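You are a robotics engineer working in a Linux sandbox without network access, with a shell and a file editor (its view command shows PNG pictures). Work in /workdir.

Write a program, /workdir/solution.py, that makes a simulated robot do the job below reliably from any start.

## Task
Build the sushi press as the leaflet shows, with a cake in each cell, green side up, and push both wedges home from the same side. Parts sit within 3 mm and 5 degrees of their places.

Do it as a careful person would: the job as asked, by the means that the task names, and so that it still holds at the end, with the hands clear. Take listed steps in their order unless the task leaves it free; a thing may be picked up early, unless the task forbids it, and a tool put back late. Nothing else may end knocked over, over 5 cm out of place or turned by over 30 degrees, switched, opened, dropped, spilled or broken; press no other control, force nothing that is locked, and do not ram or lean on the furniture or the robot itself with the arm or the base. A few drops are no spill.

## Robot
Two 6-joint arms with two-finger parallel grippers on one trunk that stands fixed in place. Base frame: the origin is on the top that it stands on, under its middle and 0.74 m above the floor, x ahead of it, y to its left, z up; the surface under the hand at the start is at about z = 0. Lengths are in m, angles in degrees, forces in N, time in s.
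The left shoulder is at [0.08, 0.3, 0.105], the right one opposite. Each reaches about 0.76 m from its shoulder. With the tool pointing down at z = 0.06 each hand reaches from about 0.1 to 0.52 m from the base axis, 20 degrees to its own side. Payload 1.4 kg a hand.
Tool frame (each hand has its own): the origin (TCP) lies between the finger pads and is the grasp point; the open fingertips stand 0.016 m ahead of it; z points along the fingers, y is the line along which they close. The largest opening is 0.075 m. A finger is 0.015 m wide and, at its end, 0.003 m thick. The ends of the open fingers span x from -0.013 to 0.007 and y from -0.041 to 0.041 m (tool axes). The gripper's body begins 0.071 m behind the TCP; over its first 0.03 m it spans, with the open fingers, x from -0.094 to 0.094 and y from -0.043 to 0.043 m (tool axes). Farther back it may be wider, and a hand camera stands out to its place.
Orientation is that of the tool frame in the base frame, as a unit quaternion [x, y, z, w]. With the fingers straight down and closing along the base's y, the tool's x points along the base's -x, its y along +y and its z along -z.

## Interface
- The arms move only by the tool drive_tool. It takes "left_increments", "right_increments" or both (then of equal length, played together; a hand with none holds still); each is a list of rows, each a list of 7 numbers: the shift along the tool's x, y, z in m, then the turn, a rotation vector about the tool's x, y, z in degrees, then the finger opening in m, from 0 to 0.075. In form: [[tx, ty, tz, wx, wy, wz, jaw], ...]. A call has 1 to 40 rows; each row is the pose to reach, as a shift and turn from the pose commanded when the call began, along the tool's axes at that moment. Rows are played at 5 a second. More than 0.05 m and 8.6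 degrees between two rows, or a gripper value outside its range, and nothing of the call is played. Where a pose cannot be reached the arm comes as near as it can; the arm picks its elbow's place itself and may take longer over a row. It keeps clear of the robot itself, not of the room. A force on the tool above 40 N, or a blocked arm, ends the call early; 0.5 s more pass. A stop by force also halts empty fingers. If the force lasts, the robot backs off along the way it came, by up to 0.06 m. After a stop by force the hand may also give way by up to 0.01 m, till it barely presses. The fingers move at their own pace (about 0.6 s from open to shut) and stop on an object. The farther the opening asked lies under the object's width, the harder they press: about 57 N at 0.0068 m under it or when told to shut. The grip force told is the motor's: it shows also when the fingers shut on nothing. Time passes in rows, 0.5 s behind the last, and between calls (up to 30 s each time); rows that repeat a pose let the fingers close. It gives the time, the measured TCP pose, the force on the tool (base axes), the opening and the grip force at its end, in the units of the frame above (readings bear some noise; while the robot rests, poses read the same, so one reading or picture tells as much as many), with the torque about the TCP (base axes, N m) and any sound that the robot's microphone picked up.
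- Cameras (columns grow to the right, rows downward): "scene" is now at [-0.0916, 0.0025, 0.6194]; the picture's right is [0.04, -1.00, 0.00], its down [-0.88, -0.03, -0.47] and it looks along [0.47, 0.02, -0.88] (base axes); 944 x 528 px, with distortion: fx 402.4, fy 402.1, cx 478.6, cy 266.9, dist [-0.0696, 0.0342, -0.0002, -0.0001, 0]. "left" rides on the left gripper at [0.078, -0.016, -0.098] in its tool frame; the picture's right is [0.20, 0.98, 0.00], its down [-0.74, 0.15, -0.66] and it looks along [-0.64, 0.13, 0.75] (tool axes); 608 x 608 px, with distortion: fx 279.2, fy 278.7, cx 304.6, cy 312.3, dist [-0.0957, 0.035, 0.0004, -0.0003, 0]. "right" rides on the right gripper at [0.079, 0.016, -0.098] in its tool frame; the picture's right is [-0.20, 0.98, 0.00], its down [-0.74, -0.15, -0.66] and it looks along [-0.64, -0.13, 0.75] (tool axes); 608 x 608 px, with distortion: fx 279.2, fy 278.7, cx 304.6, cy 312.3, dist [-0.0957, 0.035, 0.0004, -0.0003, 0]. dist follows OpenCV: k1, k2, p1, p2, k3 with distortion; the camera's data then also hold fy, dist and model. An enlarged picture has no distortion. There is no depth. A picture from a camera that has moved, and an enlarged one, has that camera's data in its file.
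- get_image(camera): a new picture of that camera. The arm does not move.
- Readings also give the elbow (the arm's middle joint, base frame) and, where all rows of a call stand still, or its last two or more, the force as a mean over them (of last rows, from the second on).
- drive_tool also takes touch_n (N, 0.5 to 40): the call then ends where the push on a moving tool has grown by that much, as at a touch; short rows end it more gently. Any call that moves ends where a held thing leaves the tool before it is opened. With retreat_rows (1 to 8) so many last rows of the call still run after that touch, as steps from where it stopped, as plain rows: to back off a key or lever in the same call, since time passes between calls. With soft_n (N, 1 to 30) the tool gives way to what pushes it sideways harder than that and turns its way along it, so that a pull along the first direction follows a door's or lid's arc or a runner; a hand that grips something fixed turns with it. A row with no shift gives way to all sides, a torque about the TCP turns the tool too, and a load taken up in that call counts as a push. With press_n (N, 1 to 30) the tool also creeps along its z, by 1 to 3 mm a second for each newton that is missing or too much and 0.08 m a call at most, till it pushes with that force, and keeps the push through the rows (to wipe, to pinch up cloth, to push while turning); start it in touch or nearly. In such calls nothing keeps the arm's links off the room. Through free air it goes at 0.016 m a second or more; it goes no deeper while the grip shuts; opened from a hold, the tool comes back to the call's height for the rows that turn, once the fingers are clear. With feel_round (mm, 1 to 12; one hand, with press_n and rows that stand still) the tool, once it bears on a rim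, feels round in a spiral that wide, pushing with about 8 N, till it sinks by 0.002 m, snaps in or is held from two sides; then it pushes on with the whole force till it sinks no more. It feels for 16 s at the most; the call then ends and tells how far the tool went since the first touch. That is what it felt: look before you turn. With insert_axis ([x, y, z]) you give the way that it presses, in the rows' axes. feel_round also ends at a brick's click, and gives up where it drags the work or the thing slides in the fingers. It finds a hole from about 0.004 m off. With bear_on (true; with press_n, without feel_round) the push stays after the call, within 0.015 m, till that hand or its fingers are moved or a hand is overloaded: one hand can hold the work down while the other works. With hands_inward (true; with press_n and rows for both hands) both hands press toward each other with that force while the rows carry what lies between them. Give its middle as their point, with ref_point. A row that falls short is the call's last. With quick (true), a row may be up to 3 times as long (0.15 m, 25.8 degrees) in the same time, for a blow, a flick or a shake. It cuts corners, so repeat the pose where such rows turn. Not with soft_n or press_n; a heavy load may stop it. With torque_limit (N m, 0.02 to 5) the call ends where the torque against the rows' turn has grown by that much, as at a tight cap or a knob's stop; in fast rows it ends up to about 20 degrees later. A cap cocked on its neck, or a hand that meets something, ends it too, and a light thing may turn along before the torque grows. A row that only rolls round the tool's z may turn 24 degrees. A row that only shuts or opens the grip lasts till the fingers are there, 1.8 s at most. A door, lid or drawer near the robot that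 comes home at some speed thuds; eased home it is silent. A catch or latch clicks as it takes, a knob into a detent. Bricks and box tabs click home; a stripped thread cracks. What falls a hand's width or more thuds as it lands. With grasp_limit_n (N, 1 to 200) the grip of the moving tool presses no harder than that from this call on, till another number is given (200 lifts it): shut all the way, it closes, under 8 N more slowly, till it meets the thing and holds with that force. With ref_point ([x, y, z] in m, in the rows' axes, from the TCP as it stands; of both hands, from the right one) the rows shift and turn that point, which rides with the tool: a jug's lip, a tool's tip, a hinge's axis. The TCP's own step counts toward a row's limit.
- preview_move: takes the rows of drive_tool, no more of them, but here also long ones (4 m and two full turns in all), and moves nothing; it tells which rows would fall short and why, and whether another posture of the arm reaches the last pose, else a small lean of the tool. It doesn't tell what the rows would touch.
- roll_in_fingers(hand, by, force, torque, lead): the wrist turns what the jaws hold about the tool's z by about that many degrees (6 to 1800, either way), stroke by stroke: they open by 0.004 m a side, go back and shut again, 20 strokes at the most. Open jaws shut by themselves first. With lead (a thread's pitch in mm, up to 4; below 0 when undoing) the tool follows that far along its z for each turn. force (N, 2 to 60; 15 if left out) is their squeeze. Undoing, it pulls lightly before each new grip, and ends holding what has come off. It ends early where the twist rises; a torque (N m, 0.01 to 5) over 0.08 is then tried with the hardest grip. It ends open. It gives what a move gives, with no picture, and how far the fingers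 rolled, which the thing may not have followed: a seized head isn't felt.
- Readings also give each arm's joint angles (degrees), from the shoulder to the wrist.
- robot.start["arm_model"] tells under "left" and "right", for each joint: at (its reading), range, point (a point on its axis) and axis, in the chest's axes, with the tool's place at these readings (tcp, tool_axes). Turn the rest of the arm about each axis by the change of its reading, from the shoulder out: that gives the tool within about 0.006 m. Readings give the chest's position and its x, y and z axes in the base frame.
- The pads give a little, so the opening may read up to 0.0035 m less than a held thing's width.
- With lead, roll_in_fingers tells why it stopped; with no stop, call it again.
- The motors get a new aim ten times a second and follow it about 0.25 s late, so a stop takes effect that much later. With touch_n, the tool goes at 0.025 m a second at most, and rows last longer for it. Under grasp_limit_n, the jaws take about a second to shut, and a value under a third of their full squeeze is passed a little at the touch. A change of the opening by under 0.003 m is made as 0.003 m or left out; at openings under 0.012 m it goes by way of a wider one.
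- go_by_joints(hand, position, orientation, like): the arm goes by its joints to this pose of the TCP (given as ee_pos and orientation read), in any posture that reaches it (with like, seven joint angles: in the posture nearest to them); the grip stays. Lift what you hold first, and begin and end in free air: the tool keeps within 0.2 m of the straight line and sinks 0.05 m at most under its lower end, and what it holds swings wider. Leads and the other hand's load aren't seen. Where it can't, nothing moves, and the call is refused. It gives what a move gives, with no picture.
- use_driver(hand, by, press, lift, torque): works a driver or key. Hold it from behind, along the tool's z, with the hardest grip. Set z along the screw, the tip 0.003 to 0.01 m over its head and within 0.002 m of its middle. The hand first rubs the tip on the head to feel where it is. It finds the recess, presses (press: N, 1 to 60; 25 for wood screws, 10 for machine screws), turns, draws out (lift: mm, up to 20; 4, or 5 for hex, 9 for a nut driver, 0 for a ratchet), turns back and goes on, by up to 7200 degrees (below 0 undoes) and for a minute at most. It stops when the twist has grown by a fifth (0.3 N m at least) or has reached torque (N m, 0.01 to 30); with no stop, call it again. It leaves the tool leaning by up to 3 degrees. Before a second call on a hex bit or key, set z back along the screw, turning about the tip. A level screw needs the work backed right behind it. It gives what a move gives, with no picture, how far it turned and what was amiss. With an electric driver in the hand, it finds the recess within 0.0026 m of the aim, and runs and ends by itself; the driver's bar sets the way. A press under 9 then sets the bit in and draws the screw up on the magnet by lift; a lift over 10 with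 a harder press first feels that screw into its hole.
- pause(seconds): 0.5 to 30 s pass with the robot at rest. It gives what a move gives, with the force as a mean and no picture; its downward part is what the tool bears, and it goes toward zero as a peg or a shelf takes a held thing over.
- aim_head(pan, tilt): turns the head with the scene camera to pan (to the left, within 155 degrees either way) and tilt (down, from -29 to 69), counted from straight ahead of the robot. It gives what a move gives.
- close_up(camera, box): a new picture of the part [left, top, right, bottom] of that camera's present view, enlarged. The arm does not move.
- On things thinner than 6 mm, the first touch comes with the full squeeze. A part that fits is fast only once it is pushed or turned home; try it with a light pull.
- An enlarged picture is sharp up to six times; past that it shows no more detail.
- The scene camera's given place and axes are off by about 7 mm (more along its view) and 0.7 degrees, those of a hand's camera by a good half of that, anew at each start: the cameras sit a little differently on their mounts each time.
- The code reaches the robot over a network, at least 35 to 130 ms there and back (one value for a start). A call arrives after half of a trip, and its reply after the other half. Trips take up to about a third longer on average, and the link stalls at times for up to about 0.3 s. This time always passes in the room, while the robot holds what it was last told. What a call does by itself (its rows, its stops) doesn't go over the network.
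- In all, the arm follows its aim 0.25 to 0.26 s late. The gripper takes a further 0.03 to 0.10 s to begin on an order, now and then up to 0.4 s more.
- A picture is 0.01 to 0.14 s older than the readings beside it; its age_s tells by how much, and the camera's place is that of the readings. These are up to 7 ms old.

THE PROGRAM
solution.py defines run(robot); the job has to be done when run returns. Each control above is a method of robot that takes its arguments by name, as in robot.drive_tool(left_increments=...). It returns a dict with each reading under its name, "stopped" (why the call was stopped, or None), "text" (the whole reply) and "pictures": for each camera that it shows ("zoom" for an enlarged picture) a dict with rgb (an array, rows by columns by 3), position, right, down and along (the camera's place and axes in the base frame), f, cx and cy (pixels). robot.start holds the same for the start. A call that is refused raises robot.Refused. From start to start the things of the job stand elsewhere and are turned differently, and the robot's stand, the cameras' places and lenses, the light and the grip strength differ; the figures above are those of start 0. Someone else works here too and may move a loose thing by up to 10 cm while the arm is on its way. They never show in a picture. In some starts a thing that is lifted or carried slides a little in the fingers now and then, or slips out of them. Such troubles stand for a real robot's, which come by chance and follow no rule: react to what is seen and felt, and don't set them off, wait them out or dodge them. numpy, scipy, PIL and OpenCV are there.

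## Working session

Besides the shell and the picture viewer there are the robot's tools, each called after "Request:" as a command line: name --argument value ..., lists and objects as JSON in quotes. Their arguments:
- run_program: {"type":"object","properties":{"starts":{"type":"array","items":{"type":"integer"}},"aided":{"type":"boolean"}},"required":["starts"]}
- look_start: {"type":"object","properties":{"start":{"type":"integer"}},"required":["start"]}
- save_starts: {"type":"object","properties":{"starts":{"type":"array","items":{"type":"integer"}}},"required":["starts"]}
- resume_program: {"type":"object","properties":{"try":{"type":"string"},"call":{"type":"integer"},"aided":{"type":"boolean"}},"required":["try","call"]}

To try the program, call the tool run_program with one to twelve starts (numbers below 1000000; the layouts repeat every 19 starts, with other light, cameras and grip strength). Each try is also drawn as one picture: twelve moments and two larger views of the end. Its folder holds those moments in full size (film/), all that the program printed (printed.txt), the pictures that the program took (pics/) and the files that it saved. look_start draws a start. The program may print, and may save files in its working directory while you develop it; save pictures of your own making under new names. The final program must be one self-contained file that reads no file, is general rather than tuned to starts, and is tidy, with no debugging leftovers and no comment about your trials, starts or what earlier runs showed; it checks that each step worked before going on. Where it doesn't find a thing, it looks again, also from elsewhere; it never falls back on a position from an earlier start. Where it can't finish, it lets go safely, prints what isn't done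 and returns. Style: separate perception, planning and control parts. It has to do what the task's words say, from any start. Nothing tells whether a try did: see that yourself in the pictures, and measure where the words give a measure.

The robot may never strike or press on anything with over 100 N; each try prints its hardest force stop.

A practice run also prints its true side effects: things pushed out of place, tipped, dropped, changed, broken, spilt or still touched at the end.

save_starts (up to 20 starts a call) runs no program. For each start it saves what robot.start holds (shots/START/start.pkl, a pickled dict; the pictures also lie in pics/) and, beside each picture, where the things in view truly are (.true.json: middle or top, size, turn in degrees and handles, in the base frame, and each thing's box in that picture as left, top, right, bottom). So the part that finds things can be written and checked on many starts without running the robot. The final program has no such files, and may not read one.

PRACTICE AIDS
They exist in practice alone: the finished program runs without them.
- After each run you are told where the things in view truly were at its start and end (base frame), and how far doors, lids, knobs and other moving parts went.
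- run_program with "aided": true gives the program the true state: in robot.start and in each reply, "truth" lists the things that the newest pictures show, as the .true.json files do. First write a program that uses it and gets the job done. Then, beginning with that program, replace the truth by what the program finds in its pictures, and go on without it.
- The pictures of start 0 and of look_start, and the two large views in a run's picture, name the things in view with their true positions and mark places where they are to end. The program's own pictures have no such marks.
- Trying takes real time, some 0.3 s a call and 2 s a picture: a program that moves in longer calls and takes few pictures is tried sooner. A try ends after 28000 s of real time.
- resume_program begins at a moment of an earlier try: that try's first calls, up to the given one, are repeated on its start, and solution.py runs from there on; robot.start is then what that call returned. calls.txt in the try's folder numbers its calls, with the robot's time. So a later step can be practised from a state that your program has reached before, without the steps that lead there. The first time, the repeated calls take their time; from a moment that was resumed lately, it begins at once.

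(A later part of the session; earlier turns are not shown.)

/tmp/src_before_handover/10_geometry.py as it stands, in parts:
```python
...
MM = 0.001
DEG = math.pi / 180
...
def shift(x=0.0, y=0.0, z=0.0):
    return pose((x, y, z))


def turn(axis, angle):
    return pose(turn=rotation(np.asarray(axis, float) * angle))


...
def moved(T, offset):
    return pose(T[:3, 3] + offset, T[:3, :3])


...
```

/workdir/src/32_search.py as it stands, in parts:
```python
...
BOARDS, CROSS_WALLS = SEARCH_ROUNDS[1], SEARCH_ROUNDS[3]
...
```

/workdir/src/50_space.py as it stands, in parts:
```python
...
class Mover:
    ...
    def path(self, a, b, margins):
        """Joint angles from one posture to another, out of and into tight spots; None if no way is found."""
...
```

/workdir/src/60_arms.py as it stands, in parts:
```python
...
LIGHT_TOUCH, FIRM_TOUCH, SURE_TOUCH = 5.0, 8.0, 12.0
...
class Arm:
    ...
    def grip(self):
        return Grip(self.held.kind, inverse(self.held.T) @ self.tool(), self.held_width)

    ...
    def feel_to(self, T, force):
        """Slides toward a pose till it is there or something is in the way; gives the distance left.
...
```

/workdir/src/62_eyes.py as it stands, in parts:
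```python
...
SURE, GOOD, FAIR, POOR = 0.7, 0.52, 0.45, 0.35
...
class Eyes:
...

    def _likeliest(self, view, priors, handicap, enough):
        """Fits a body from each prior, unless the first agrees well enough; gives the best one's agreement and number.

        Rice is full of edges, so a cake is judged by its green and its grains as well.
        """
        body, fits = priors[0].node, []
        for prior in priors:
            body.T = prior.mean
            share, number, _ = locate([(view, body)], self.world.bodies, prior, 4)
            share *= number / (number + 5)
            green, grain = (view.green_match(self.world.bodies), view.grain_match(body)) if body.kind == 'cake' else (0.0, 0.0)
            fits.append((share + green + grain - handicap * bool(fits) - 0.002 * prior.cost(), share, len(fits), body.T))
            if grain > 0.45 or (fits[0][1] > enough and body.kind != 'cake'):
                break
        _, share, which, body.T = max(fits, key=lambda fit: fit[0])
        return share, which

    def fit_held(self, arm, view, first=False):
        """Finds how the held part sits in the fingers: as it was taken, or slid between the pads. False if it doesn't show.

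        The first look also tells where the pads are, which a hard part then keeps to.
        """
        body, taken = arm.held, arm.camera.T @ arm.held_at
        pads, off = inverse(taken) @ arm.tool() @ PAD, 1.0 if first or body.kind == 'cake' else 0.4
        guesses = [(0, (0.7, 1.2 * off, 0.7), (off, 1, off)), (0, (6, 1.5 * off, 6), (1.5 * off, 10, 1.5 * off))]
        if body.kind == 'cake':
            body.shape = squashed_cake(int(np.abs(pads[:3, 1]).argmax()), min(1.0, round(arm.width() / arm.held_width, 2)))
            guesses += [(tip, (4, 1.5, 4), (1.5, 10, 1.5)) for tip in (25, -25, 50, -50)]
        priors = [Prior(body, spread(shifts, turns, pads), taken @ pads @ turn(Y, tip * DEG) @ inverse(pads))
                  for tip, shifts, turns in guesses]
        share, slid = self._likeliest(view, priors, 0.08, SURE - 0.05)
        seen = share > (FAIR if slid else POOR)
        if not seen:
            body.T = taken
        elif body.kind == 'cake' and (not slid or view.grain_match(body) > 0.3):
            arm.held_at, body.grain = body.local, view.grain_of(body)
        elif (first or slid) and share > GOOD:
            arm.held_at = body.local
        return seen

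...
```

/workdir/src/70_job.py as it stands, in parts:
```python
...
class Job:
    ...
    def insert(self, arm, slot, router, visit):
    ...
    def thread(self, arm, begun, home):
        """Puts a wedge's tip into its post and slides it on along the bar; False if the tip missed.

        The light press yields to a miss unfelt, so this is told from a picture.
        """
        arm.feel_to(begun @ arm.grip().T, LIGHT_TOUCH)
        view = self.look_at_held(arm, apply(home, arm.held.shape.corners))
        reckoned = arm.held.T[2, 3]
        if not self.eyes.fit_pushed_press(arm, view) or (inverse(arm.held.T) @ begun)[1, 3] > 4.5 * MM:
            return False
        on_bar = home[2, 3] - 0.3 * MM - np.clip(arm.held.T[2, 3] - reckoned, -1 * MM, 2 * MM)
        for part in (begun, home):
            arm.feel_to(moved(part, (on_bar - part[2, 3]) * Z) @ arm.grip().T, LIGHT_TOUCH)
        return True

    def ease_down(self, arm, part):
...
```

```bash
cd /workdir && cat src/54_routes.py src/56_handover.py
```

```text
# ======================================================================================
# Planning: the route of a part into its slot
# ======================================================================================
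PARKED = {side: np.array([115 * s, 5, 5, 75, 0, 0]) * DEG for side, s in zip(SIDES, (1, -1))}
TIGHTEST, LOWEST, STEEPEST, FIRST_LIFT, RELAY_PRICE = 0.8 * MM, 1.3 * MM, 62 * DEG, 15 * MM, 4.0
TAKING_CLEARANCES = (1.3, 2.5, 4, 6, 9, 13)
CAMERA_CORNERS = MM * np.array([(x, y, z) for x, z in ((103, -81), (122, -104)) for y in (-40, 40)])
HAND_CORNERS = np.vstack([FINGERS[1].corners, FINGERS[-1].corners, PALM.corners, CAMERA_CORNERS])


def arm_nodes(calibration, q, jaw):
    links = calibration.links(q)
    return [Node(links[k], shape) for k, shape in LINKS.items()] + hand_nodes(links[-1], jaw, calibration.mount())


def tightness(gap):
    return 3 * max(0.0, 1 - gap / (6 * MM)) ** 2 if gap >= TIGHTEST else math.inf


def hand_bottom(T):
    return (T[..., 2, :3] @ HAND_CORNERS.T).min(-1) + T[..., 2, 3]


def strain(calibration, poses, *shifts):
    """A price for tool poses, and the same shifted, by their lean and how near they bring the joints to their ends."""
    lean = np.arccos(np.clip(-poses[:, 2, 2], -1, 1))
    price, upright = np.full(len(poses), np.inf), lean < STEEPEST
    margin = np.min([joint_margin(calibration.rough_joints(pose(offset) @ poses[upright]))
                     for offset in (np.zeros(3),) + shifts], axis=0)
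    price[upright] = np.where(margin > 2.5 * DEG, np.maximum(10 * DEG - margin, 0) / (4 * DEG), np.inf)
    return price + (lean / (50 * DEG)) ** 2


def finite_order(prices):
    order = np.argsort(prices, kind='stable')
    return order[np.isfinite(prices[order])]


def cheapest(*routes):
    return min(routes, key=lambda route: route[0])


class Visit:
    """A stop of a hand at a part: the part's pose, the jaws' opening, and the shift that takes the open hand clear.

    In a slot it has a `drop`; where the other hand takes the part over, that hand's visit is the `taker`.
    """

    def __init__(self, side, grip, part, jaw, away, cost):
        self.side, self.grip, self.part, self.jaw, self.away, self.cost = side, grip, part, jaw, away, cost
        self.T, self.drop, self.taker = part @ grip.T, None, None


class Router:
    """Chooses the arm and the grip that bring one part into a slot, if need be by way of a rest on the table."""

    def __init__(self, world, calibrations, body, slot):
        self.world, self.calibrations, self.body, self.slot = world, calibrations, body, slot
        self.grips, self.grip_poses = grips_of(body.kind)
        self.grip_costs = np.array([grip.cost for grip in self.grips])
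        for T in body.failed_grips:
            self.grip_costs += 3 * np.exp(-np.linalg.norm((self.grip_poses - T) @ PAD[:, 3], axis=1) / (12 * MM))
        self.spaces = {side: Space(world.obstacles(without=body) + arm_nodes(calibrations[other], PARKED[other], WIDEST))
                       for side, other in OTHER_SIDE.items()}
        self.way = world.base.T[:3, :3] @ slot.way
        self.seat_strains = {side: np.min([strain(calibrations[side], T @ self.grip_poses, (slot.clear - slot.drops[0]) * self.way)
                                           for T in slot.poses(world.base, slot.drops[0])], axis=0) for side in SIDES}
        self.seats, self.onwards = {}, {}

    def visit(self, side, grip, part, clearances, taking=False):
        """The best way for the open hand to and from a part; None if there is none. To take it, the hand must keep clear of it."""
        calibration, T, options = self.calibrations[side], part @ grip.T, []
        q = calibration.rough_joints(T)
        for clearance in clearances:
            jaw = min(grip.width + 2 * clearance * MM, WIDEST)
            own = grip.own_gap(jaw, calibration.mount())
            if own < (TIGHTEST if taking else -1 * MM):
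                continue
            mover = Mover(calibration, self.spaces[side], jaw)
            gap = mover.gap(q)
            if gap < TIGHTEST:
                break
            price = (1.0 if taking else 0.4) * tightness(max(own, TIGHTEST)) + max(TIGHTEST - own, 0) / MM
            options.append((price + tightness(gap) - 0.01 * clearance, price, gap, mover))
            if own > 8 * MM:
                break
        if not options:
            return None
        _, price, gap, mover = min(options, key=lambda option: option[0])
        height = max(apply(part, self.body.shape.corners)[:, 2].max() - hand_bottom(T) + 12 * MM, 25 * MM)
        best = None
        for away in (height * Z, min(height / -T[2, 2], 70 * MM) * -T[:3, 2]):
            least = min([gap] + [mover.gap(calibration.rough_joints(moved(T, share * away))) for share in (1, 0.6, 0.3)])
            if price + tightness(least) < (best.cost - 0.2 if best else math.inf):
                best = Visit(side, grip, part, mover.jaw, away, price + tightness(least))
            if least > gap - 0.5 * MM:
                break
        return best

    def take(self, side, grip, part):
        return self.visit(side, grip, part, TAKING_CLEARANCES, taking=True)

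    def seat(self, side, grip, like=None):
        """The best way to let the part go in its slot, priced with the arm's strain; None if there is none.

        With `like`, only the way round that this pose has is thought of.
        """
        if (side, grip) not in self.seats:
            calibration, slot, best = self.calibrations[side], self.slot, None
            shut = Mover(calibration, self.spaces[side], grip.width)
            for drop in slot.drops:
                for part in slot.poses(self.world.base, drop):
                    if like is not None and distance(part, like)[1] > 45 * DEG:
                        continue
                    T, out = part @ grip.T, (slot.clear - drop) * self.way
                    price = strain(calibration, T[None], out)[0] + (drop - slot.drops[0]) / (5 * MM)
                    visit = price < (best.cost if best else math.inf) and self.visit(side, grip, part, (1.8, 3, 5))
                    if visit:
                        coming = min(shut.gap(calibration.rough_joints(moved(T, share * out))) for share in (1, 0.5))
                        visit.cost, visit.drop = visit.cost + price + tightness(coming + 1 * MM), drop
                        best = visit if visit.cost < (best.cost if best else math.inf) else best
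            self.seats[side, grip] = best
        return self.seats[side, grip]

    def take_strains(self, side, part):
        poses = part @ self.grip_poses
        above = hand_bottom(poses) > apply(part, self.body.shape.corners)[:, 2].min()
        return np.where(above, strain(self.calibrations[side], poses, FIRST_LIFT * Z) + self.grip_costs, np.inf)

    def direct(self, part, patience=60):
        """The price and the first visit of the best route with no rest between."""
        rough = np.array([self.take_strains(side, part) for side in SIDES])
        total = rough + [self.seat_strains[side] for side in SIDES]
        best, chosen = math.inf, None
        for k, i in zip(*np.unravel_index(finite_order(total.ravel()), total.shape)):
            if total[k, i] > best - 0.5 or patience < 0:
                break
            patience -= 1 if chosen else 0.1
            take = self.take(SIDES[k], self.grips[i], part)
            seat = take and total[k, i] + take.cost < best and self.seat(SIDES[k], self.grips[i])
            if seat and rough[k, i] + take.cost + seat.cost < best:
                best, chosen = rough[k, i] + take.cost + seat.cost, take
        return best, chosen

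    def _room(self, points):
        """How far points are from everything on the table."""
        cell, corner = 5 * MM, self.world.zone()[:, 0]
        free = np.zeros(np.ceil(np.ptp(self.world.zone(), axis=1) / cell).astype(int), np.uint8)
        free[1:-1, 1:-1] = 1
        feet = [Node(pose(foot), LINKS[0]) for foot in ARM_FOOT.values()]
        for node in self.world.obstacles(without=self.body)[1:] + feet:
            for solid in node.shape.solids:
                outline = np.round((apply(node.T, solid.corners)[:, :2] - corner) / cell).astype(np.int32)
                cv2.fillConvexPoly(free, cv2.convexHull(np.ascontiguousarray(outline[:, ::-1])), 0)
        cells = np.clip(np.round((points[..., :2] - corner) / cell).astype(int), 0, np.array(free.shape) - 1)
        return cv2.distanceTransform(free, cv2.DIST_L2, 3)[cells[..., 0], cells[..., 1]] * cell

    def relays(self):
        """Poses in which the part could rest on the bare table, their prices, and a guess at the price from there on."""
        shape, (low, high) = self.body.shape, self.world.zone()[1]
        spots = [(x, y, 0) for x in np.arange(0.09, 0.5, 0.035) for y in np.arange(low + 0.12, high - 0.1, 0.05)]
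        places = np.array([pose(spot) @ turn(Z, yaw) for spot in spots for yaw in np.arange(0, 360, 30) * DEG])
        poses, prices, onwards = [], [], []
        for rest, turns in RESTS[self.body.kind]:
            T = lying(self.body.kind, rest)
            size = np.ptp(apply(T, shape.corners), axis=0)
            outline = apply(T, shape.face_points[:60]) @ np.swapaxes(places[:, :3, :3], 1, 2) + places[:, None, :3, 3]
            room = self._room(outline).min(1)
            here, room = places[room > 18 * MM] @ T, room[room > 18 * MM]
            onward = self._onward_guess(T, here)
            remote = np.linalg.norm(here[:, :2, 3] - (0.19, self.world.home[1] / 2), axis=1)
            stranded = 16 + 10 * turns + 15 * remote
            for flip in symmetries(self.body.kind):
                poses.append(here @ flip)
                prices.append(RELAY_PRICE + 0.25 * size[2] / size[:2].min() + 2 * np.maximum(1 - room / (45 * MM), 0) + 3 * remote)
                onwards.append(np.minimum(onward, stranded))
        poses, prices = np.concatenate(poses), np.concatenate(prices)
        for T in self.body.rested:
            alike = np.abs((poses[:, :3, :3] * T[:3, :3]).sum(1)).min(1) > math.cos(40 * DEG)
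            prices = prices + 8 * (alike & (np.linalg.norm(poses[:, :3, 3] - T[:3, 3], axis=1) < 0.08))
        return poses, prices, np.concatenate(onwards)

    def _onward_guess(self, rest, parts):
        """For parts that all lie as `rest` does: the price of the direct route, were nothing in the way of taking them."""
        held, guess = rest @ self.grip_poses, np.full(len(parts), np.inf)
        usable = (hand_bottom(held) > LOWEST) & (-held[:, 2, 2] > math.cos(STEEPEST))
        for side in SIDES:
            served = set()
            for i in finite_order(np.where(usable, self.grip_costs + self.seat_strains[side], np.inf))[:150]:
                grip = self.grips[i]
                if grip.attitude not in served and self.seat(side, grip):
                    served.add(grip.attitude)
                    price = grip.cost + self.seat(side, grip).cost
                    guess = np.minimum(guess, price + strain(self.calibrations[side], parts @ grip.T, 30 * MM * Z))
        return guess

    def relay_guesses(self, side, grip):
        poses, prices, onwards = self.relays
        usable = np.nonzero(poses[:, 2, :3] @ grip.T[:3, 2] < -math.cos(STEEPEST))[0]
        tools, guesses = poses[usable] @ grip.T, np.full(len(poses), np.inf)
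        guesses[usable] = np.where(hand_bottom(tools) > LOWEST, strain(self.calibrations[side], tools, 30 * MM * Z), np.inf)
        return guesses + prices + onwards

    def relay(self, side, grip, patience=8):
        """The price from here on and the visit that sets the held part down best."""
        poses, _, onwards = self.relays
        guesses, best, chosen = self.relay_guesses(side, grip), math.inf, None
        for j in finite_order(guesses):
            if guesses[j] > best - 1.5 or patience < 0:
                break
            patience -= 1 if chosen else 0.2
            put = self.visit(side, grip, poses[j], (1.8, 3, 5, 8))
            if put:
                if j not in self.onwards:
                    self.onwards[j] = min(self.direct(poses[j], 10)[0], onwards[j] + 5)
                price = guesses[j] - onwards[j] + put.cost + self.onwards[j]
                if price < best:
                    best, chosen = price, put
        return best, chosen

    def lay_aside(self, side, grip):
        """For a part that sits too askew in the fingers to be set down level: a visit that lowers it to the table as it is."""
        poses, prices, _ = self.relays
        for spot in poses[finite_order(prices)[::40][:60], :3, 3]:
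            tool = frame(spot, -Z, unit(np.cross(-Z, ARM_FOOT[side] - spot)))
            part = tool @ inverse(grip.T)
            part = moved(part, -min(apply(part, self.body.shape.corners)[:, 2].min(), hand_bottom(tool) - 4 * MM) * Z)
            roomy = self.spaces[side].gap([(moved(part, 12 * MM * Z), PART_CLOUDS[self.body.kind])]) > 10 * MM
            visit = roomy and self.visit(side, grip, part, (3, 5, 8))
            if visit:
                return visit
        return None

    def relay_floors(self):
        """For each grip, the least that setting the part down and going on from there could cost."""
        poses, prices, onwards = self.relays
        floors = np.full(len(self.grips), np.inf)
        _, examples, attitudes = np.unique(poses[:, 2].round(4), return_index=True, return_inverse=True, axis=0)
        for attitude, example in enumerate(examples):
            tools = poses[example] @ self.grip_poses
            usable = (hand_bottom(tools) > LOWEST) & (-tools[:, 2, 2] > math.cos(STEEPEST))
            floors[usable] = np.minimum(floors[usable], (prices + onwards)[attitudes == attitude].min())
        return floors

    def by_relay(self):
        """The price and the first visit of the best route that has a rest between."""
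        options, best, chosen, floors = [], math.inf, None, self.relay_floors
        for side in SIDES:
            rough, served = self.take_strains(side, self.body.T), {}
            for i in finite_order(rough + floors)[:600]:
                grip = self.grips[i]
                known = served.get(grip.attitude, (math.inf,))[0]
                take = rough[i] + floors[i] < known - 0.5 and self.take(side, grip, self.body.T)
                if take and rough[i] + floors[i] + take.cost < known:
                    served[grip.attitude] = rough[i] + floors[i] + take.cost, rough[i] + take.cost, take
            options += [(price + self.relay_guesses(side, take.grip).min(initial=math.inf), price, take)
                        for _, price, take in served.values()]
        for guess, price, take in sorted(options, key=lambda option: option[0])[:5]:
            if guess < best - 1.5:
                total = price + self.relay(take.side, take.grip)[0]
                best, chosen = (total, take) if total < best else (best, chosen)
        return best, chosen

    def improvise(self):
        """For a part that no listed grip takes well: varies the grips, skewing them too, till one has room."""
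        rng, part, ranked = np.random.default_rng(0), self.body.T, []
        upright = [grip for grip in self.grips if (part @ grip.T)[2, 2] < -0.45]
        for scale, count in ((1.7, 1500), (1, 250), (0.7, 200), (0.5, 200), (0.3, 150), (0.2, 150)):
            parents = [(side, grip) for _, side, grip in ranked[:12]] or list(itertools.product(SIDES, upright))
            for i in rng.integers(len(parents), size=count):
                side, grip = parents[i][0], parents[i][1].varied(rng, scale)
                ranked.append((self._shortfall(side, grip), side, grip))
            ranked.sort(key=lambda entry: entry[0])
        takes = [(price, self.take(side, grip, part)) for price, side, grip in ranked[:30] if price < math.inf]
        return min(((price + take.cost, take) for price, take in takes if take), key=lambda t: t[0], default=(0, None))[1]

    def _shortfall(self, side, grip):
        """The price of taking the part with a grip, which goes on rising where the hand would collide."""
        calibration, T = self.calibrations[side], self.body.T @ grip.T
        price = grip.cost + strain(calibration, T[None], 2 * FIRST_LIFT * Z)[0]
        for clearance in TAKING_CLEARANCES if price < math.inf else ():
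            jaw = min(grip.width + 2 * clearance * MM, WIDEST)
            if grip.own_gap(jaw, calibration.mount()) > 2 * MM:
                gap = Mover(calibration, self.spaces[side], jaw).gap(calibration.rough_joints(T))
                return price + 2 * tightness(max(gap, TIGHTEST)) + max(TIGHTEST - gap, 0) / (0.4 * MM)
        return math.inf

    def guess(self):
        """A quick guess at the price of the route."""
        return min([3 * RELAY_PRICE] + [(self.take_strains(side, self.body.T) + self.seat_strains[side]).min() for side in SIDES])

    def next_visit(self, side, grip):
        """Where the held part goes: into the slot or, if that is too hard with this grip, onto the table or into the other hand."""
        seat = self.seat(side, grip)
        best = seat.cost if seat else math.inf, seat
        if best[0] > 2.5 * RELAY_PRICE:
            best = cheapest(best, self.relay(side, grip))
        return cheapest(best, handover(self, side, grip, best[0]))[1] or self.lay_aside(side, grip)


def choose_part(world, calibrations, slot):
    """The router of the loose part that is best for the slot, and the visit that takes it; None if none can be taken."""
    bodies = [body for body in world.loose() if body.kind == slot.kind]
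    bodies = [body for body in bodies if world.on_press(body)] or bodies
    slots = [slot] + [s for s in world.slots if s.kind == slot.kind and s is not slot and not s.body]
    routers = [[Router(world, calibrations, body, s) for s in slots] for body in bodies]
    guesses = [[router.guess() for router in row] for row in routers]
    order = sorted(itertools.permutations(range(len(bodies))), key=lambda p: sum(guesses[i][k] for k, i in enumerate(p)))
    for router in dict.fromkeys(routers[p[0]][0] for p in order if p):
        best = router.direct(router.body.T)
        if best[0] > 2.5 * RELAY_PRICE:
            best = cheapest(best, router.by_relay())
        visit = cheapest(best, by_handover(router, best[0]))[1]
        if visit is None or visit.cost > 3.5:
            rival = router.improvise()
            visit = rival if rival and (visit is None or rival.cost < visit.cost - 1) else visit
        if visit:
            return router, visit
    return None


def wedge_squeeze(world, calibrations, slot, further=0.0):
    """The visit in which one finger bears on the back of a post while the other pushes the wedge to its depth, or further.

    The opening then sets the depth, which the arm alone could not do as finely. The hand stands a little
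    short, so that the finger behind the post is sure to touch it.
    """
    base, visits = world.base.T, []
    home, away, space = base @ slot.local, 30 * MM * Z, Space(world.obstacles(without=slot.body))
    for lean, price in ((12, 0), (9, 1), (16, 1)):
        along, closing = apply(turn(X, lean * DEG), np.array([-Z, Y]))
        tip = np.array([slot.local[0, 3], POST_HALF[1] * MM, POST_SHOULDER * MM]) + 8 * MM * along
        jaw = (tip[1] - slot.local[1, 3] - SHAPES['wedge'].low[1] - further) / closing[1]
        pads = tip - (jaw / 2 + 1.3 * MM) * closing - 8 * MM * along
        for side, sign, sway in itertools.product(SIDES, (1, -1), (0, 15, -15, 30, -30)):
            T = base @ frame(pads, along, sign * closing) @ shift(z=4 * MM) @ turn(Y, sway * DEG) @ shift(z=-4 * MM) @ OFF_PAD
            cost = price + abs(sway) / 10 + strain(calibrations[side], T[None], away)[0]
            if cost < math.inf:
                cost += tightness(Mover(calibrations[side], space, WIDEST).gap(calibrations[side].rough_joints(T)))
            visits.append(Visit(side, Grip('wedge', inverse(home) @ T, jaw), home, WIDEST, away, cost))
    return min(visits, key=lambda visit: visit.cost)


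# ======================================================================================
# Planning: passing a part from hand to hand, which turns it as no rest on the table can
# ======================================================================================
HANDOVER_PRICE, HANDOVER_APPROACH = 9.0, 45 * MM
# Frames between the two hands: z lies midway between their directions, and y points from the left one to the right one.
MEETINGS = np.array([frame((x, y, z), -Z, -Y) @ turn(Z, yaw * DEG) @ turn(Y, pitch * DEG) @ turn(X, roll * DEG)
                     for x, y, z, yaw, pitch, roll in itertools.product(
                         (0.15, 0.2, 0.25), (-0.1, 0, 0.1), (0.09, 0.14, 0.2), (0, 30, -30, 60, -60), (0, 25, -25), (0, 15, -15))])


def room_beside(router, side, grip, mate, clearances):
    """The best gap and opening for a hand that comes or goes along its z while the other one holds the part with `mate`."""
    mount, mates_mount = router.calibrations[side].mount(), router.calibrations[OTHER_SIDE[side]].mount()
    space, options = Space(hand_nodes(mate.T, mate.width, mates_mount) + [Node(np.eye(4), router.body.shape)]), []
    for jaw in np.minimum(grip.width + 2 * MM * np.array(clearances), WIDEST):
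        gap = space.gap(hand_clouds(grip.T, jaw, mount))
        if gap > 0:
            gap = min(gap, *(space.gap(hand_clouds(grip.T @ shift(z=-share * HANDOVER_APPROACH), jaw, mount)) for share in (0.3, 0.6, 1)))
        options.append((gap, jaw))
    return max(options)


def meeting(router, grips, jaws):
    """The best pose of the part for two hands with their grips, and its price."""
    left, right = (grips[side].T @ PAD for side in SIDES)
    between = frame((left + right)[:3, 3] / 2, unit((left + right)[:3, 2]), unit((left - right)[:3, 2]))
    parts, back = MEETINGS @ inverse(between), shift(z=-HANDOVER_APPROACH)
    prices = 8 * (MEETINGS[:, 2, 3] + MEETINGS[:, 0, 3] - 0.24)
    for side, grip in grips.items():
        prices += np.maximum(*(strain(router.calibrations[side], parts @ T) for T in (grip.T, grip.T @ back)))
    for j in finite_order(prices)[:12]:
        qs = {side: router.calibrations[side].rough_joints(parts[j] @ grip.T) for side, grip in grips.items()}
        links = {side: arm_nodes(router.calibrations[side], q, jaws[side])[:len(LINKS)] for side, q in qs.items()}
        if all(Mover(router.calibrations[side], Space(router.world.obstacles(without=router.body) + links[OTHER_SIDE[side]]), jaws[side],
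                     (inverse(grip.T), PART_CLOUDS[grip.kind])).is_free(qs[side], 14 * MM) for side, grip in grips.items()):
            return prices[j], parts[j]
    return math.inf, None


def handover(router, side, grip, limit):
    """The price from here on and the visit in which the other hand takes the held part over, if that costs under `limit`."""
    other, chosen, patience = OTHER_SIDE[side], None, 150
    if grip.kind == 'cake' or limit < HANDOVER_PRICE + 3:
        return math.inf, None
    angles = np.arccos(np.clip(router.grip_poses[:, :3, 2] @ grip.T[:3, 2], -1, 1))
    apart = np.linalg.norm((router.grip_poses - grip.T) @ PAD[:, 3], axis=1)
    floors = HANDOVER_PRICE + router.grip_costs + np.minimum(router.seat_strains[other], router.relay_floors)
    for i in finite_order(np.where((np.abs(angles - 85 * DEG) < 36 * DEG) & (apart > 20 * MM), floors, np.inf)):
        if floors[i] > limit - 2.5 or patience < 0:
            break
        mate, patience = router.grips[i], patience - (1 if chosen else 0.3)
        coming, wide = room_beside(router, other, mate, grip, (6, 11))
        if coming < 4 * MM:
            continue
        going, narrow = room_beside(router, side, grip, mate, (2.5, 6))
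        seat = router.seat(other, mate)
        price = (HANDOVER_PRICE + router.grip_costs[i] + min(seat.cost if seat else math.inf, router.relay_floors[i])
                 + tightness(0.55 * coming) + tightness(going))
        if price < limit - 1.5:
            strained, part = meeting(router, {side: grip, other: mate}, {side: narrow, other: wide})
            patience -= 5
            if price + strained < limit:
                limit, (chosen, taker) = price + strained, (
                    Visit(s, g, part, jaw, -HANDOVER_APPROACH * (part @ g.T)[:3, 2], price + strained)
                    for s, g, jaw in ((side, grip, narrow), (other, mate, wide)))
                chosen.taker = taker
    return (limit, chosen) if chosen else (math.inf, None)


def by_handover(router, limit):
    """The price and the first visit of the best route from hand to hand, if that costs under `limit`."""
    best, takes = (math.inf, None), {}
    for side in SIDES if limit > HANDOVER_PRICE + 5 and router.body.kind != 'cake' else ():
        rough = router.take_strains(side, router.body.T)
        for i in finite_order(rough)[:400]:
            grip = router.grips[i]
            sort = (side, grip.width, *np.round(grip.T[:3, 1]), *np.round((grip.T @ PAD)[:3, 3] / (20 * MM)))
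            known = takes.get(sort, (math.inf,))[0]
            take = rough[i] < known - 1 and router.take(side, grip, router.body.T)
            if take and rough[i] + take.cost < known:
                takes[sort] = rough[i] + take.cost, take
    for price, take in sorted(takes.values(), key=lambda option: option[0])[:16]:
        best = cheapest(best, (price + handover(router, take.side, take.grip, min(limit, best[0]) - price)[0], take))
    return best
```

```bash
cd /workdir && python3 - <<'EOF'
import sys; sys.path.insert(0,'dev'); from ed import *
sub('src/70_job.py','''        The light press yields to a miss unfelt, so this is told from a picture.
''','''        The light press yields to a miss unfelt, so this is told from a picture. Beyond the post the tip is raised,
        or it could catch in the bar's hole.
''','''        for part in (begun, home):
            arm.feel_to(moved(part, (on_bar - part[2, 3]) * Z) @ arm.grip().T, LIGHT_TOUCH)
        return True
''','''        raised = turn(X, 3 * DEG)
        return all(arm.feel_to(moved(part, (on_bar - part[2, 3]) * Z) @ arm.grip().T, LIGHT_TOUCH) < 7 * MM
                   for part in (begun @ raised, home @ shift(y=-8 * MM) @ raised, home))
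''')
sub('src/62_eyes.py','''        share, slid = self._likeliest(view, priors, 0.08, SURE - 0.05)
''','''        share, slid = self._likeliest(view, priors, 0.04 if body.kind in ('long wall', *CROSS_WALLS) else 0.08)
''','def _likeliest(self, view, priors, handicap, enough):','def _likeliest(self, view, priors, handicap, enough=1.0):')
EOF
for s in 60 52 76; do n=$(grep -n "did not close" runs/056_start$s/dev.txt | head -1 | cut -d: -f1); sed -n "$((n-24)),$((n+22))p" runs/056_start$s/dev.txt | grep "shut\|!!\|PICK\|loose" | cut -c1-150; echo; done
```

```text
 662  494 #279 PICK left cake right w50 tilt 15 cam-low jaw 68 g1.6 c0.0 drop None at [ 383.9 -368.8   37.6] 
 671  507 #283     loose cake True 0.27/208 moved [0.4 0.  0.6 0.1 0.1 0. ] cam [ 0.  -0.9 -0.1  0.   0.  -0. ] err [-11.3  -7.9  -0.1] yaw -4/-4 tilt
 673  514 #288     shut {'grasp_limit_n': 1.0} w 45.7 N 1.9
 675  518 #291     shut {'grasp_limit_n': 1.5} w 48.1 N 1.5
 678  522 #294     shut {'grasp_limit_n': 1.5} w 48.5 N 2.2
 679  525 #297     shut {'grasp_limit_n': 1.5} w 47.9 N 1.9
 681  529 #300     shut {'grasp_limit_n': 1.5} w 48.1 N 1.6
 683  533 #303     shut {'grasp_limit_n': 2.0} w 45.7 N 1.8
 685  536 #306     shut {'grasp_limit_n': 2.0} w 46.6 N 2.5
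 688  542 #311     shut {'grasp_limit_n': 2.0} w 49.0 N 2.4
 689  546 #314     shut {'grasp_limit_n': 2.0} w 47.4 N 3.0
 692  549 #317     shut {'grasp_limit_n': 2.0} w 47.9 N 2.8
 694  553 #320     shut {'grasp_limit_n': 2.0} w 49.5 N 2.5
 695  557 #323     shut {'grasp_limit_n': 2.0} w 47.9 N 2.7
 697  561 #326     shut {'grasp_limit_n': 2.0} w 49.1 N 1.3
 699  564 #329 !! The left cake: the fingers did not close on the cake as they should.
 716  571 #336 PICK left cake right w50 tilt 15 cam-low jaw 68 g1.6 c0.0 drop None at [ 463.9 -342.2   32.2] 
 724  586 #342     loose cake True 0.69/193 moved [ 3.2  4.3  5.6  1.1 -0.7 -0.5] cam [ 0.1 -0.9 -0.1 -0.   0.2  0.1] err [-9.5 -7.3 -0.7] yaw 85/85 t

 560  413 #230 PICK middle cake right w45 tilt 15 cam-low jaw 63 g1.8 c0.0 drop None at [244.7 -87.7  30.1] 
 575  445 #241     loose cake True 0.25/219 moved [ 0.9 -1.2 -0.1 -0.1 -0.3 -0.4] cam [ 0.5  0.1 -1.3  0.  -0.1 -0.2] err [-11.5  -1.   -0.3] yaw 160/
 577  452 #246     shut {'grasp_limit_n': 1.0} w 45.1 N 1.8
 579  456 #249     shut {'grasp_limit_n': 1.5} w 44.4 N 2.2
 580  460 #252     shut {'grasp_limit_n': 1.5} w 42.8 N 1.4
 582  464 #255     shut {'grasp_limit_n': 1.5} w 44.4 N 2.2
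 583  467 #258     shut {'grasp_limit_n': 1.5} w 43.7 N 2.0
 585  471 #261     shut {'grasp_limit_n': 2.0} w 42.6 N 2.7
 587  475 #264     shut {'grasp_limit_n': 2.0} w 44.9 N 2.0
 588  478 #267     shut {'grasp_limit_n': 2.0} w 43.2 N 2.0
 590  482 #270     shut {'grasp_limit_n': 2.0} w 42.8 N 2.2
 591  486 #273     shut {'grasp_limit_n': 2.0} w 44.2 N 1.6
 593  490 #276     shut {'grasp_limit_n': 2.0} w 44.6 N 2.1
 594  493 #279     shut {'grasp_limit_n': 2.0} w 45.1 N 1.3
 596  497 #282     shut {'grasp_limit_n': 2.0} w 44.4 N 1.6
 597  500 #285 !! The middle cake: the fingers did not close on the cake as they should.
 618  513 #294 PICK middle cake right w45 tilt 17 cam-low jaw 63 g1.8 c0.1 drop None at [ 202.5 -427.6   36.7] 
 625  526 #299     loose cake True 0.36/202 moved [ 3.   2.1  1.5  1.1 -0.3 -1.4] cam [-0.1  0.9  0.1 -0.1 -0.1 -0. ] err [-14.   -1.6  -0.1] yaw 80/8

 823  624 #321 PICK left cake right w50 tilt 15 cam-low jaw 68 g2.1 c0.0 drop None at [ 228.8 -476.6   32.9] 
 837  647 #327     loose cake True 0.69/204 moved [-1.   1.3  0.1  0.2  0.1 -0.4] cam [ 1.5 -0.7 -2.2  0.1  0.3  0.3] err [-0.3  1.3 -0.2] yaw 92/92 t
 840  655 #332     shut {'grasp_limit_n': 1.0} w 49.3 N 2.3
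 841  659 #335     shut {'grasp_limit_n': 1.5} w 48.7 N 2.5
 843  662 #338     shut {'grasp_limit_n': 1.5} w 47.4 N 2.9
 845  666 #341     shut {'grasp_limit_n': 1.5} w 49.9 N 2.8
 846  670 #344     shut {'grasp_limit_n': 1.5} w 48.0 N 2.6
 848  674 #347     shut {'grasp_limit_n': 2.0} w 47.7 N 2.3
 850  678 #350     shut {'grasp_limit_n': 2.0} w 49.0 N 2.5
 852  682 #353     shut {'grasp_limit_n': 2.0} w 48.4 N 2.2
 853  686 #356     shut {'grasp_limit_n': 2.0} w 47.7 N 2.1
 855  690 #359     shut {'grasp_limit_n': 2.0} w 49.3 N 2.0
 857  694 #362     shut {'grasp_limit_n': 2.0} w 48.7 N 2.8
 858  697 #365     shut {'grasp_limit_n': 2.0} w 49.9 N 2.6
 860  701 #368     shut {'grasp_limit_n': 2.0} w 47.4 N 3.1
 861  705 #371 !! The left cake: the fingers did not close on the cake as they should.
 879  710 #378 PICK left cake right w50 tilt 15 cam-low jaw 68 g2.5 c0.0 drop None at [ 227.2 -465.4   30.1] 
 887  722 #383     loose cake True 0.10/259 moved [-0.3  0.1 -0.   0.1  0.  -0.1] cam [ 0.5 -0.3 -0.3  0.1  0.1  0.2] err [-0.3  1.  -0.2] yaw 92/92 t
```

```bash
cd /workdir && cat src/10_geometry.py src/20_solids.py src/22_robot_shapes.py; awk 'length>125' src/*.py | wc -l; awk 'length>120' src/*.py | wc -l; awk 'length>130' src/*.py | wc -l; python3 -m pyflakes --version; python3 -m black --version; python3 -m pycodestyle --version
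```

```text
import contextlib
import functools
import itertools
import math

import cv2
import numpy as np
from scipy import ndimage
from scipy.spatial import ConvexHull
from scipy.spatial.transform import Rotation

# ======================================================================================
# Geometry
# ======================================================================================
MM = 0.001
DEG = math.pi / 180
X, Y, Z = np.eye(3)


def unit(v):
    v = np.asarray(v, float)
    return v / max(np.linalg.norm(v), 1e-12)


def rotation(vector):
    return cv2.Rodrigues(np.asarray(vector, float))[0]


def rotation_vector(matrix):
    return Rotation.from_matrix(matrix).as_rotvec()


def pose(position=(0, 0, 0), turn=None):
    T = np.eye(4)
    T[:3, 3] = position
    if turn is not None:
        T[:3, :3] = turn
    return T


def shift(x=0.0, y=0.0, z=0.0):
    return pose((x, y, z))


def turn(axis, angle):
    return pose(turn=rotation(np.asarray(axis, float) * angle))


def inverse(T):
    return pose(-T[:3, :3].T @ T[:3, 3], T[:3, :3].T)


def apply(T, points):
    return np.asarray(points) @ T[:3, :3].T + T[:3, 3]


def from_twist(v):
    return pose(v[:3], rotation(v[3:]))


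def to_twist(T):
    return np.r_[T[:3, 3], rotation_vector(T[:3, :3])]


def distance(A, B):
    """Shift (m) and turn (rad) between two poses."""
    cosine = (np.trace(A[:3, :3].T @ B[:3, :3]) - 1) / 2
    return float(np.linalg.norm(A[:3, 3] - B[:3, 3])), math.acos(min(1.0, max(-1.0, cosine)))


def blend(A, B, share):
    spin = rotation_vector(A[:3, :3].T @ B[:3, :3])
    return pose(A[:3, 3] + share * (B[:3, 3] - A[:3, 3]), A[:3, :3] @ rotation(share * spin))


def line(A, B, step, angle_step):
    """Poses along the straight way from A (left out) to B."""
    length, angle = distance(A, B)
    count = max(1, math.ceil(length / step - 1e-6), math.ceil(angle / angle_step - 1e-6))
    return [blend(A, B, (i + 1) / count) for i in range(count)]


def moved(T, offset):
    return pose(T[:3, 3] + offset, T[:3, :3])


def skew(points):
    """The matrices of the cross products with points."""
    return np.asarray(points, float)[..., [[0, 2, 1], [2, 0, 0], [1, 0, 0]]] * [[0, -1, 1], [1, 0, -1], [-1, 1, 0]]


def frame(position, z, y):
    """The pose whose z axis is given and whose y axis is as near as it can be to the given one."""
    z = unit(z)
    x = unit(skew(y) @ z)
    return pose(position, np.column_stack([x, skew(z) @ x, z]))


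# ======================================================================================
# Perception: shapes made of convex solids
# ======================================================================================
OTHER, PALE, ORANGE, DARK, BOARD, GREEN, RICE, TABLE = range(8)


class Solid:
    """A convex piece of one material, given by its corners in mm."""

    def __init__(self, corners, material=OTHER):
        corners = np.asarray(corners, float) * MM
        hull = ConvexHull(corners)
        self.corners, self.material, self.facets = corners[hull.vertices], material, corners[hull.simplices]
        self.facet_normals = hull.equations[:, :3]
        first = np.unique(np.round(hull.equations, 5) + 0.0, axis=0, return_index=True)[1]
        self.planes = hull.equations[first]

    def edges(self):
        on_face = np.abs(self.corners @ self.planes[:, :3].T + self.planes[:, 3]) < 1e-6
        shared = on_face.astype(int) @ on_face.T.astype(int)
        return [(self.corners[i], self.corners[j]) for i, j in zip(*np.nonzero(np.triu(shared, 1) >= 2))]


def block(xs, ys, zs, material=OTHER):
    return Solid([(x, y, z) for x in xs for y in ys for z in zs], material)


def loft(layers, material=OTHER):
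    """The hull of rectangles (xs, ys, z)."""
    return Solid([(x, y, z) for xs, ys, z in layers for x in xs for y in ys], material)


def prism(outline, ys, material=OTHER):
    """An outline in x and z, drawn out along y."""
    return Solid([(x, y, z) for x, z in outline for y in ys], material)


def both(half, middle=0.0):
    return middle - half, middle + half


class Shape:
    """A union of solids. Given a spacing, it gets points along its true edges and over its faces.

    Crispness tells how well these edges show in pictures, against those of planed wood.
    """

    def __init__(self, solids, spacing=None, crispness=1.0):
        self.solids, self.crispness = solids, crispness
        most = max(len(s.planes) for s in solids)
        self.planes = np.array([np.vstack([s.planes] + [s.planes[:1]] * (most - len(s.planes))) for s in solids])
        self.materials = np.array([s.material for s in solids])
        self.corners = np.vstack([s.corners for s in solids])
        self.low, self.high = self.corners.min(0), self.corners.max(0)
        self.centre, self.radius = (self.low + self.high) / 2, np.linalg.norm(self.high - self.low) / 2
        if spacing:
            self._find_edges(spacing)
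            self._find_faces()

    def material_at(self, points):
        inside = ((points @ self.planes[..., :3].reshape(-1, 3).T).reshape(len(points), *self.planes.shape[:2])
                  + self.planes[..., 3]).max(2) < 0
        return np.where(inside.any(1), self.materials[inside.argmax(1)], -1)

    def _find_edges(self, spacing):
        """Keeps the solids' edges that are creases or borders between materials in the union."""
        angles = (np.arange(48) + 0.5) * 2 * math.pi / 48
        found, taken = [], set()
        for a, b in (edge for solid in self.solids for edge in solid.edges()):
            length = np.linalg.norm(b - a)
            count, tangent = round(length / spacing - 0.2), (b - a) / length
            if count < 1:
                continue
            u = unit(np.cross(tangent, Z if abs(tangent[2]) < 0.9 else X))
            ring = np.outer(np.cos(angles), u) + np.outer(np.sin(angles), np.cross(tangent, u))
            points = a + np.outer((np.arange(count) + 0.5) / count, b - a)
            around = self.material_at((points[:, None] + 0.15 * MM * ring).reshape(-1, 3)).reshape(count, -1)
            for point, material in zip(points, around):
                full = material >= 0
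                starts, ends = np.nonzero(full & ~np.roll(full, 1))[0], np.nonzero(full & ~np.roll(full, -1))[0]
                key = tuple(np.round(point / (0.5 * spacing))) + tuple(np.round(np.abs(tangent), 1)) + (full.sum(),)
                if len(starts) != 1 or key in taken:
                    continue
                i, j = starts[0], ends[0]
                if full.sum() != 24 or material[i] != material[j]:
                    taken.add(key)
                    found.append((point, tangent, (unit(ring[i] + ring[i - 1]), unit(ring[j] + ring[(j + 1) % 48])),
                                  (-np.cross(tangent, ring[i]), np.cross(tangent, ring[j])),
                                  (material[i], material[j])))
        self.points, self.tangents, self.flanks, self.normals, self.flank_materials = map(np.array, zip(*found))
        self.blunt = (self.normals[:, 0] * self.normals[:, 1]).sum(1) > math.cos(55 * DEG)
        self.blunt &= self.flank_materials[:, 0] == self.flank_materials[:, 1]
        self.convex = (self.normals[:, 0] * self.flanks[:, 1]).sum(1) < -0.1

    def _find_faces(self, count=400):
        """Scatters points evenly over the outside of the union."""
        rng = np.random.default_rng(0)
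        facets = np.concatenate([s.facets for s in self.solids])
        normals = np.concatenate([s.facet_normals for s in self.solids])
        areas = np.linalg.norm(np.cross(facets[:, 1] - facets[:, 0], facets[:, 2] - facets[:, 0]), axis=1)
        which = rng.choice(len(facets), count, p=areas / areas.sum())
        points = np.einsum('nk,nki->ni', rng.dirichlet(np.ones(3), count), facets[which])
        outside = self.material_at(points + 0.3 * MM * normals[which]) < 0
        self.face_points, self.face_normals = points[outside], normals[which][outside]
        self.face_materials = self.material_at(self.face_points - 0.1 * MM * self.face_normals).clip(0)

    def entry(self, T, eye, points, grow=0.0):
        """Where the rays from the eye enter the shape at pose T, in shares of the way to the points; and which solid."""
        back = inverse(T)
        origin, rays = apply(back, eye), (points - eye) @ T[:3, :3]
        share, which = np.full(len(points), np.inf), np.zeros(len(points), int)
        to_centre = self.centre - origin
        along = rays @ to_centre / np.linalg.norm(rays, axis=1)
        near = np.nonzero(to_centre @ to_centre - along ** 2 < (self.radius + 2 * abs(grow)) ** 2)[0]
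        if len(near):
            gap = (grow - self.planes[..., :3] @ origin - self.planes[..., 3]).T.astype(np.float32)
            normals = self.planes[..., :3].transpose(1, 0, 2).astype(np.float32)
            rays = rays[near].astype(np.float32).T
            enter = np.zeros((len(self.solids), len(near)), np.float32)
            leave = np.full_like(enter, np.inf)
            for normal, height in zip(normals, gap):
                rate = normal @ rays
                rate[np.abs(rate) < 1e-12] = 1e-12
                t = height[:, None] / rate
                np.maximum(enter, t, out=enter, where=rate < 0)
                np.minimum(leave, t, out=leave, where=rate > 0)
            enter[enter >= leave] = np.inf
            share[near], which[near] = enter.min(0), enter.argmin(0)
        return share, which


# ======================================================================================
# Perception: the robot's own shape (mm, in the frames of its links)
# ======================================================================================
def skin(solids, spacing):
    """Points over the surface of solids."""
    points = []
    for solid in solids:
        for a, b, c in solid.facets:
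            n = math.ceil(max(np.linalg.norm(e) for e in (b - a, c - b, a - c)) / spacing * 1.5)
            i, j = np.triu_indices(n + 1)
            points.append(a + np.outer(i / n, b - a) + np.outer((j - i) / n, c - a))
    points = np.vstack(points)
    first = np.unique(np.round(points / spacing), axis=0, return_index=True)[1]
    return np.vstack([points[first]] + [solid.corners for solid in solids])


def finger_solids(sign):
    """A finger whose pad lies in the plane y = 0."""
    layers = [((-4, 7), 3, 16), ((-18, 7), 7, 0), ((-39, 7), 14, -20), ((-60, 7), 21, -35),
              ((-97, 7), 28, -49), ((-97, 7), 28, -70)]
    layers = [(xs, (0, sign * thickness), z) for xs, thickness, z in layers]
    return [loft(layers[:3]), loft(layers[2:4]), loft(layers[3:])]


def round_rod(radius, centre, zs):
    return Solid([(centre[0] + radius * math.cos(a), centre[1] + radius * math.sin(a), z)
                  for a in (np.arange(8) + 0.5) * math.pi / 4 for z in zs])


FINGERS = {sign: Shape(finger_solids(sign)) for sign in (1, -1)}
PALM = Shape([block((-97, 7), both(46), (-87, -62)), block((-100, -70), both(16), (-110, -87)),
              round_rod(31, (-44, 0), (-190, -87)), block((-15, 85), both(20), (-130, -113))])
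CAMERA_BODY = Shape([block(both(22), both(22), (-28, -1))])
LINKS = {0: Shape([round_rod(42, (0, 0), (-105, -45)), block((-35, 55), both(42), (-45, 35))]),
         1: Shape([block(both(33), both(36), (30, 70)), block(both(27), both(28), (70, 190)),
                   block(both(36), both(42), (190, 302))]),
         2: Shape([block((-40, 75), both(48), (-40, 95)), block((70, 285), both(38), (25, 95))]),
         3: Shape([block((-35, 110), both(36), (-35, 100))])}
ROBOT_STAND = Shape([round_rod(56, (0, 0), (0, 60)), loft([(both(35), both(35), 60), ((-140, 10), both(60), 700)])]
                    + [block((22, 98), both(102, y), (0, 7)) for y in (300, -300)])


40
92
21
python3.13: No module named pyflakes
python3.13: No module named black
python3.13: No module named pycodestyle
```

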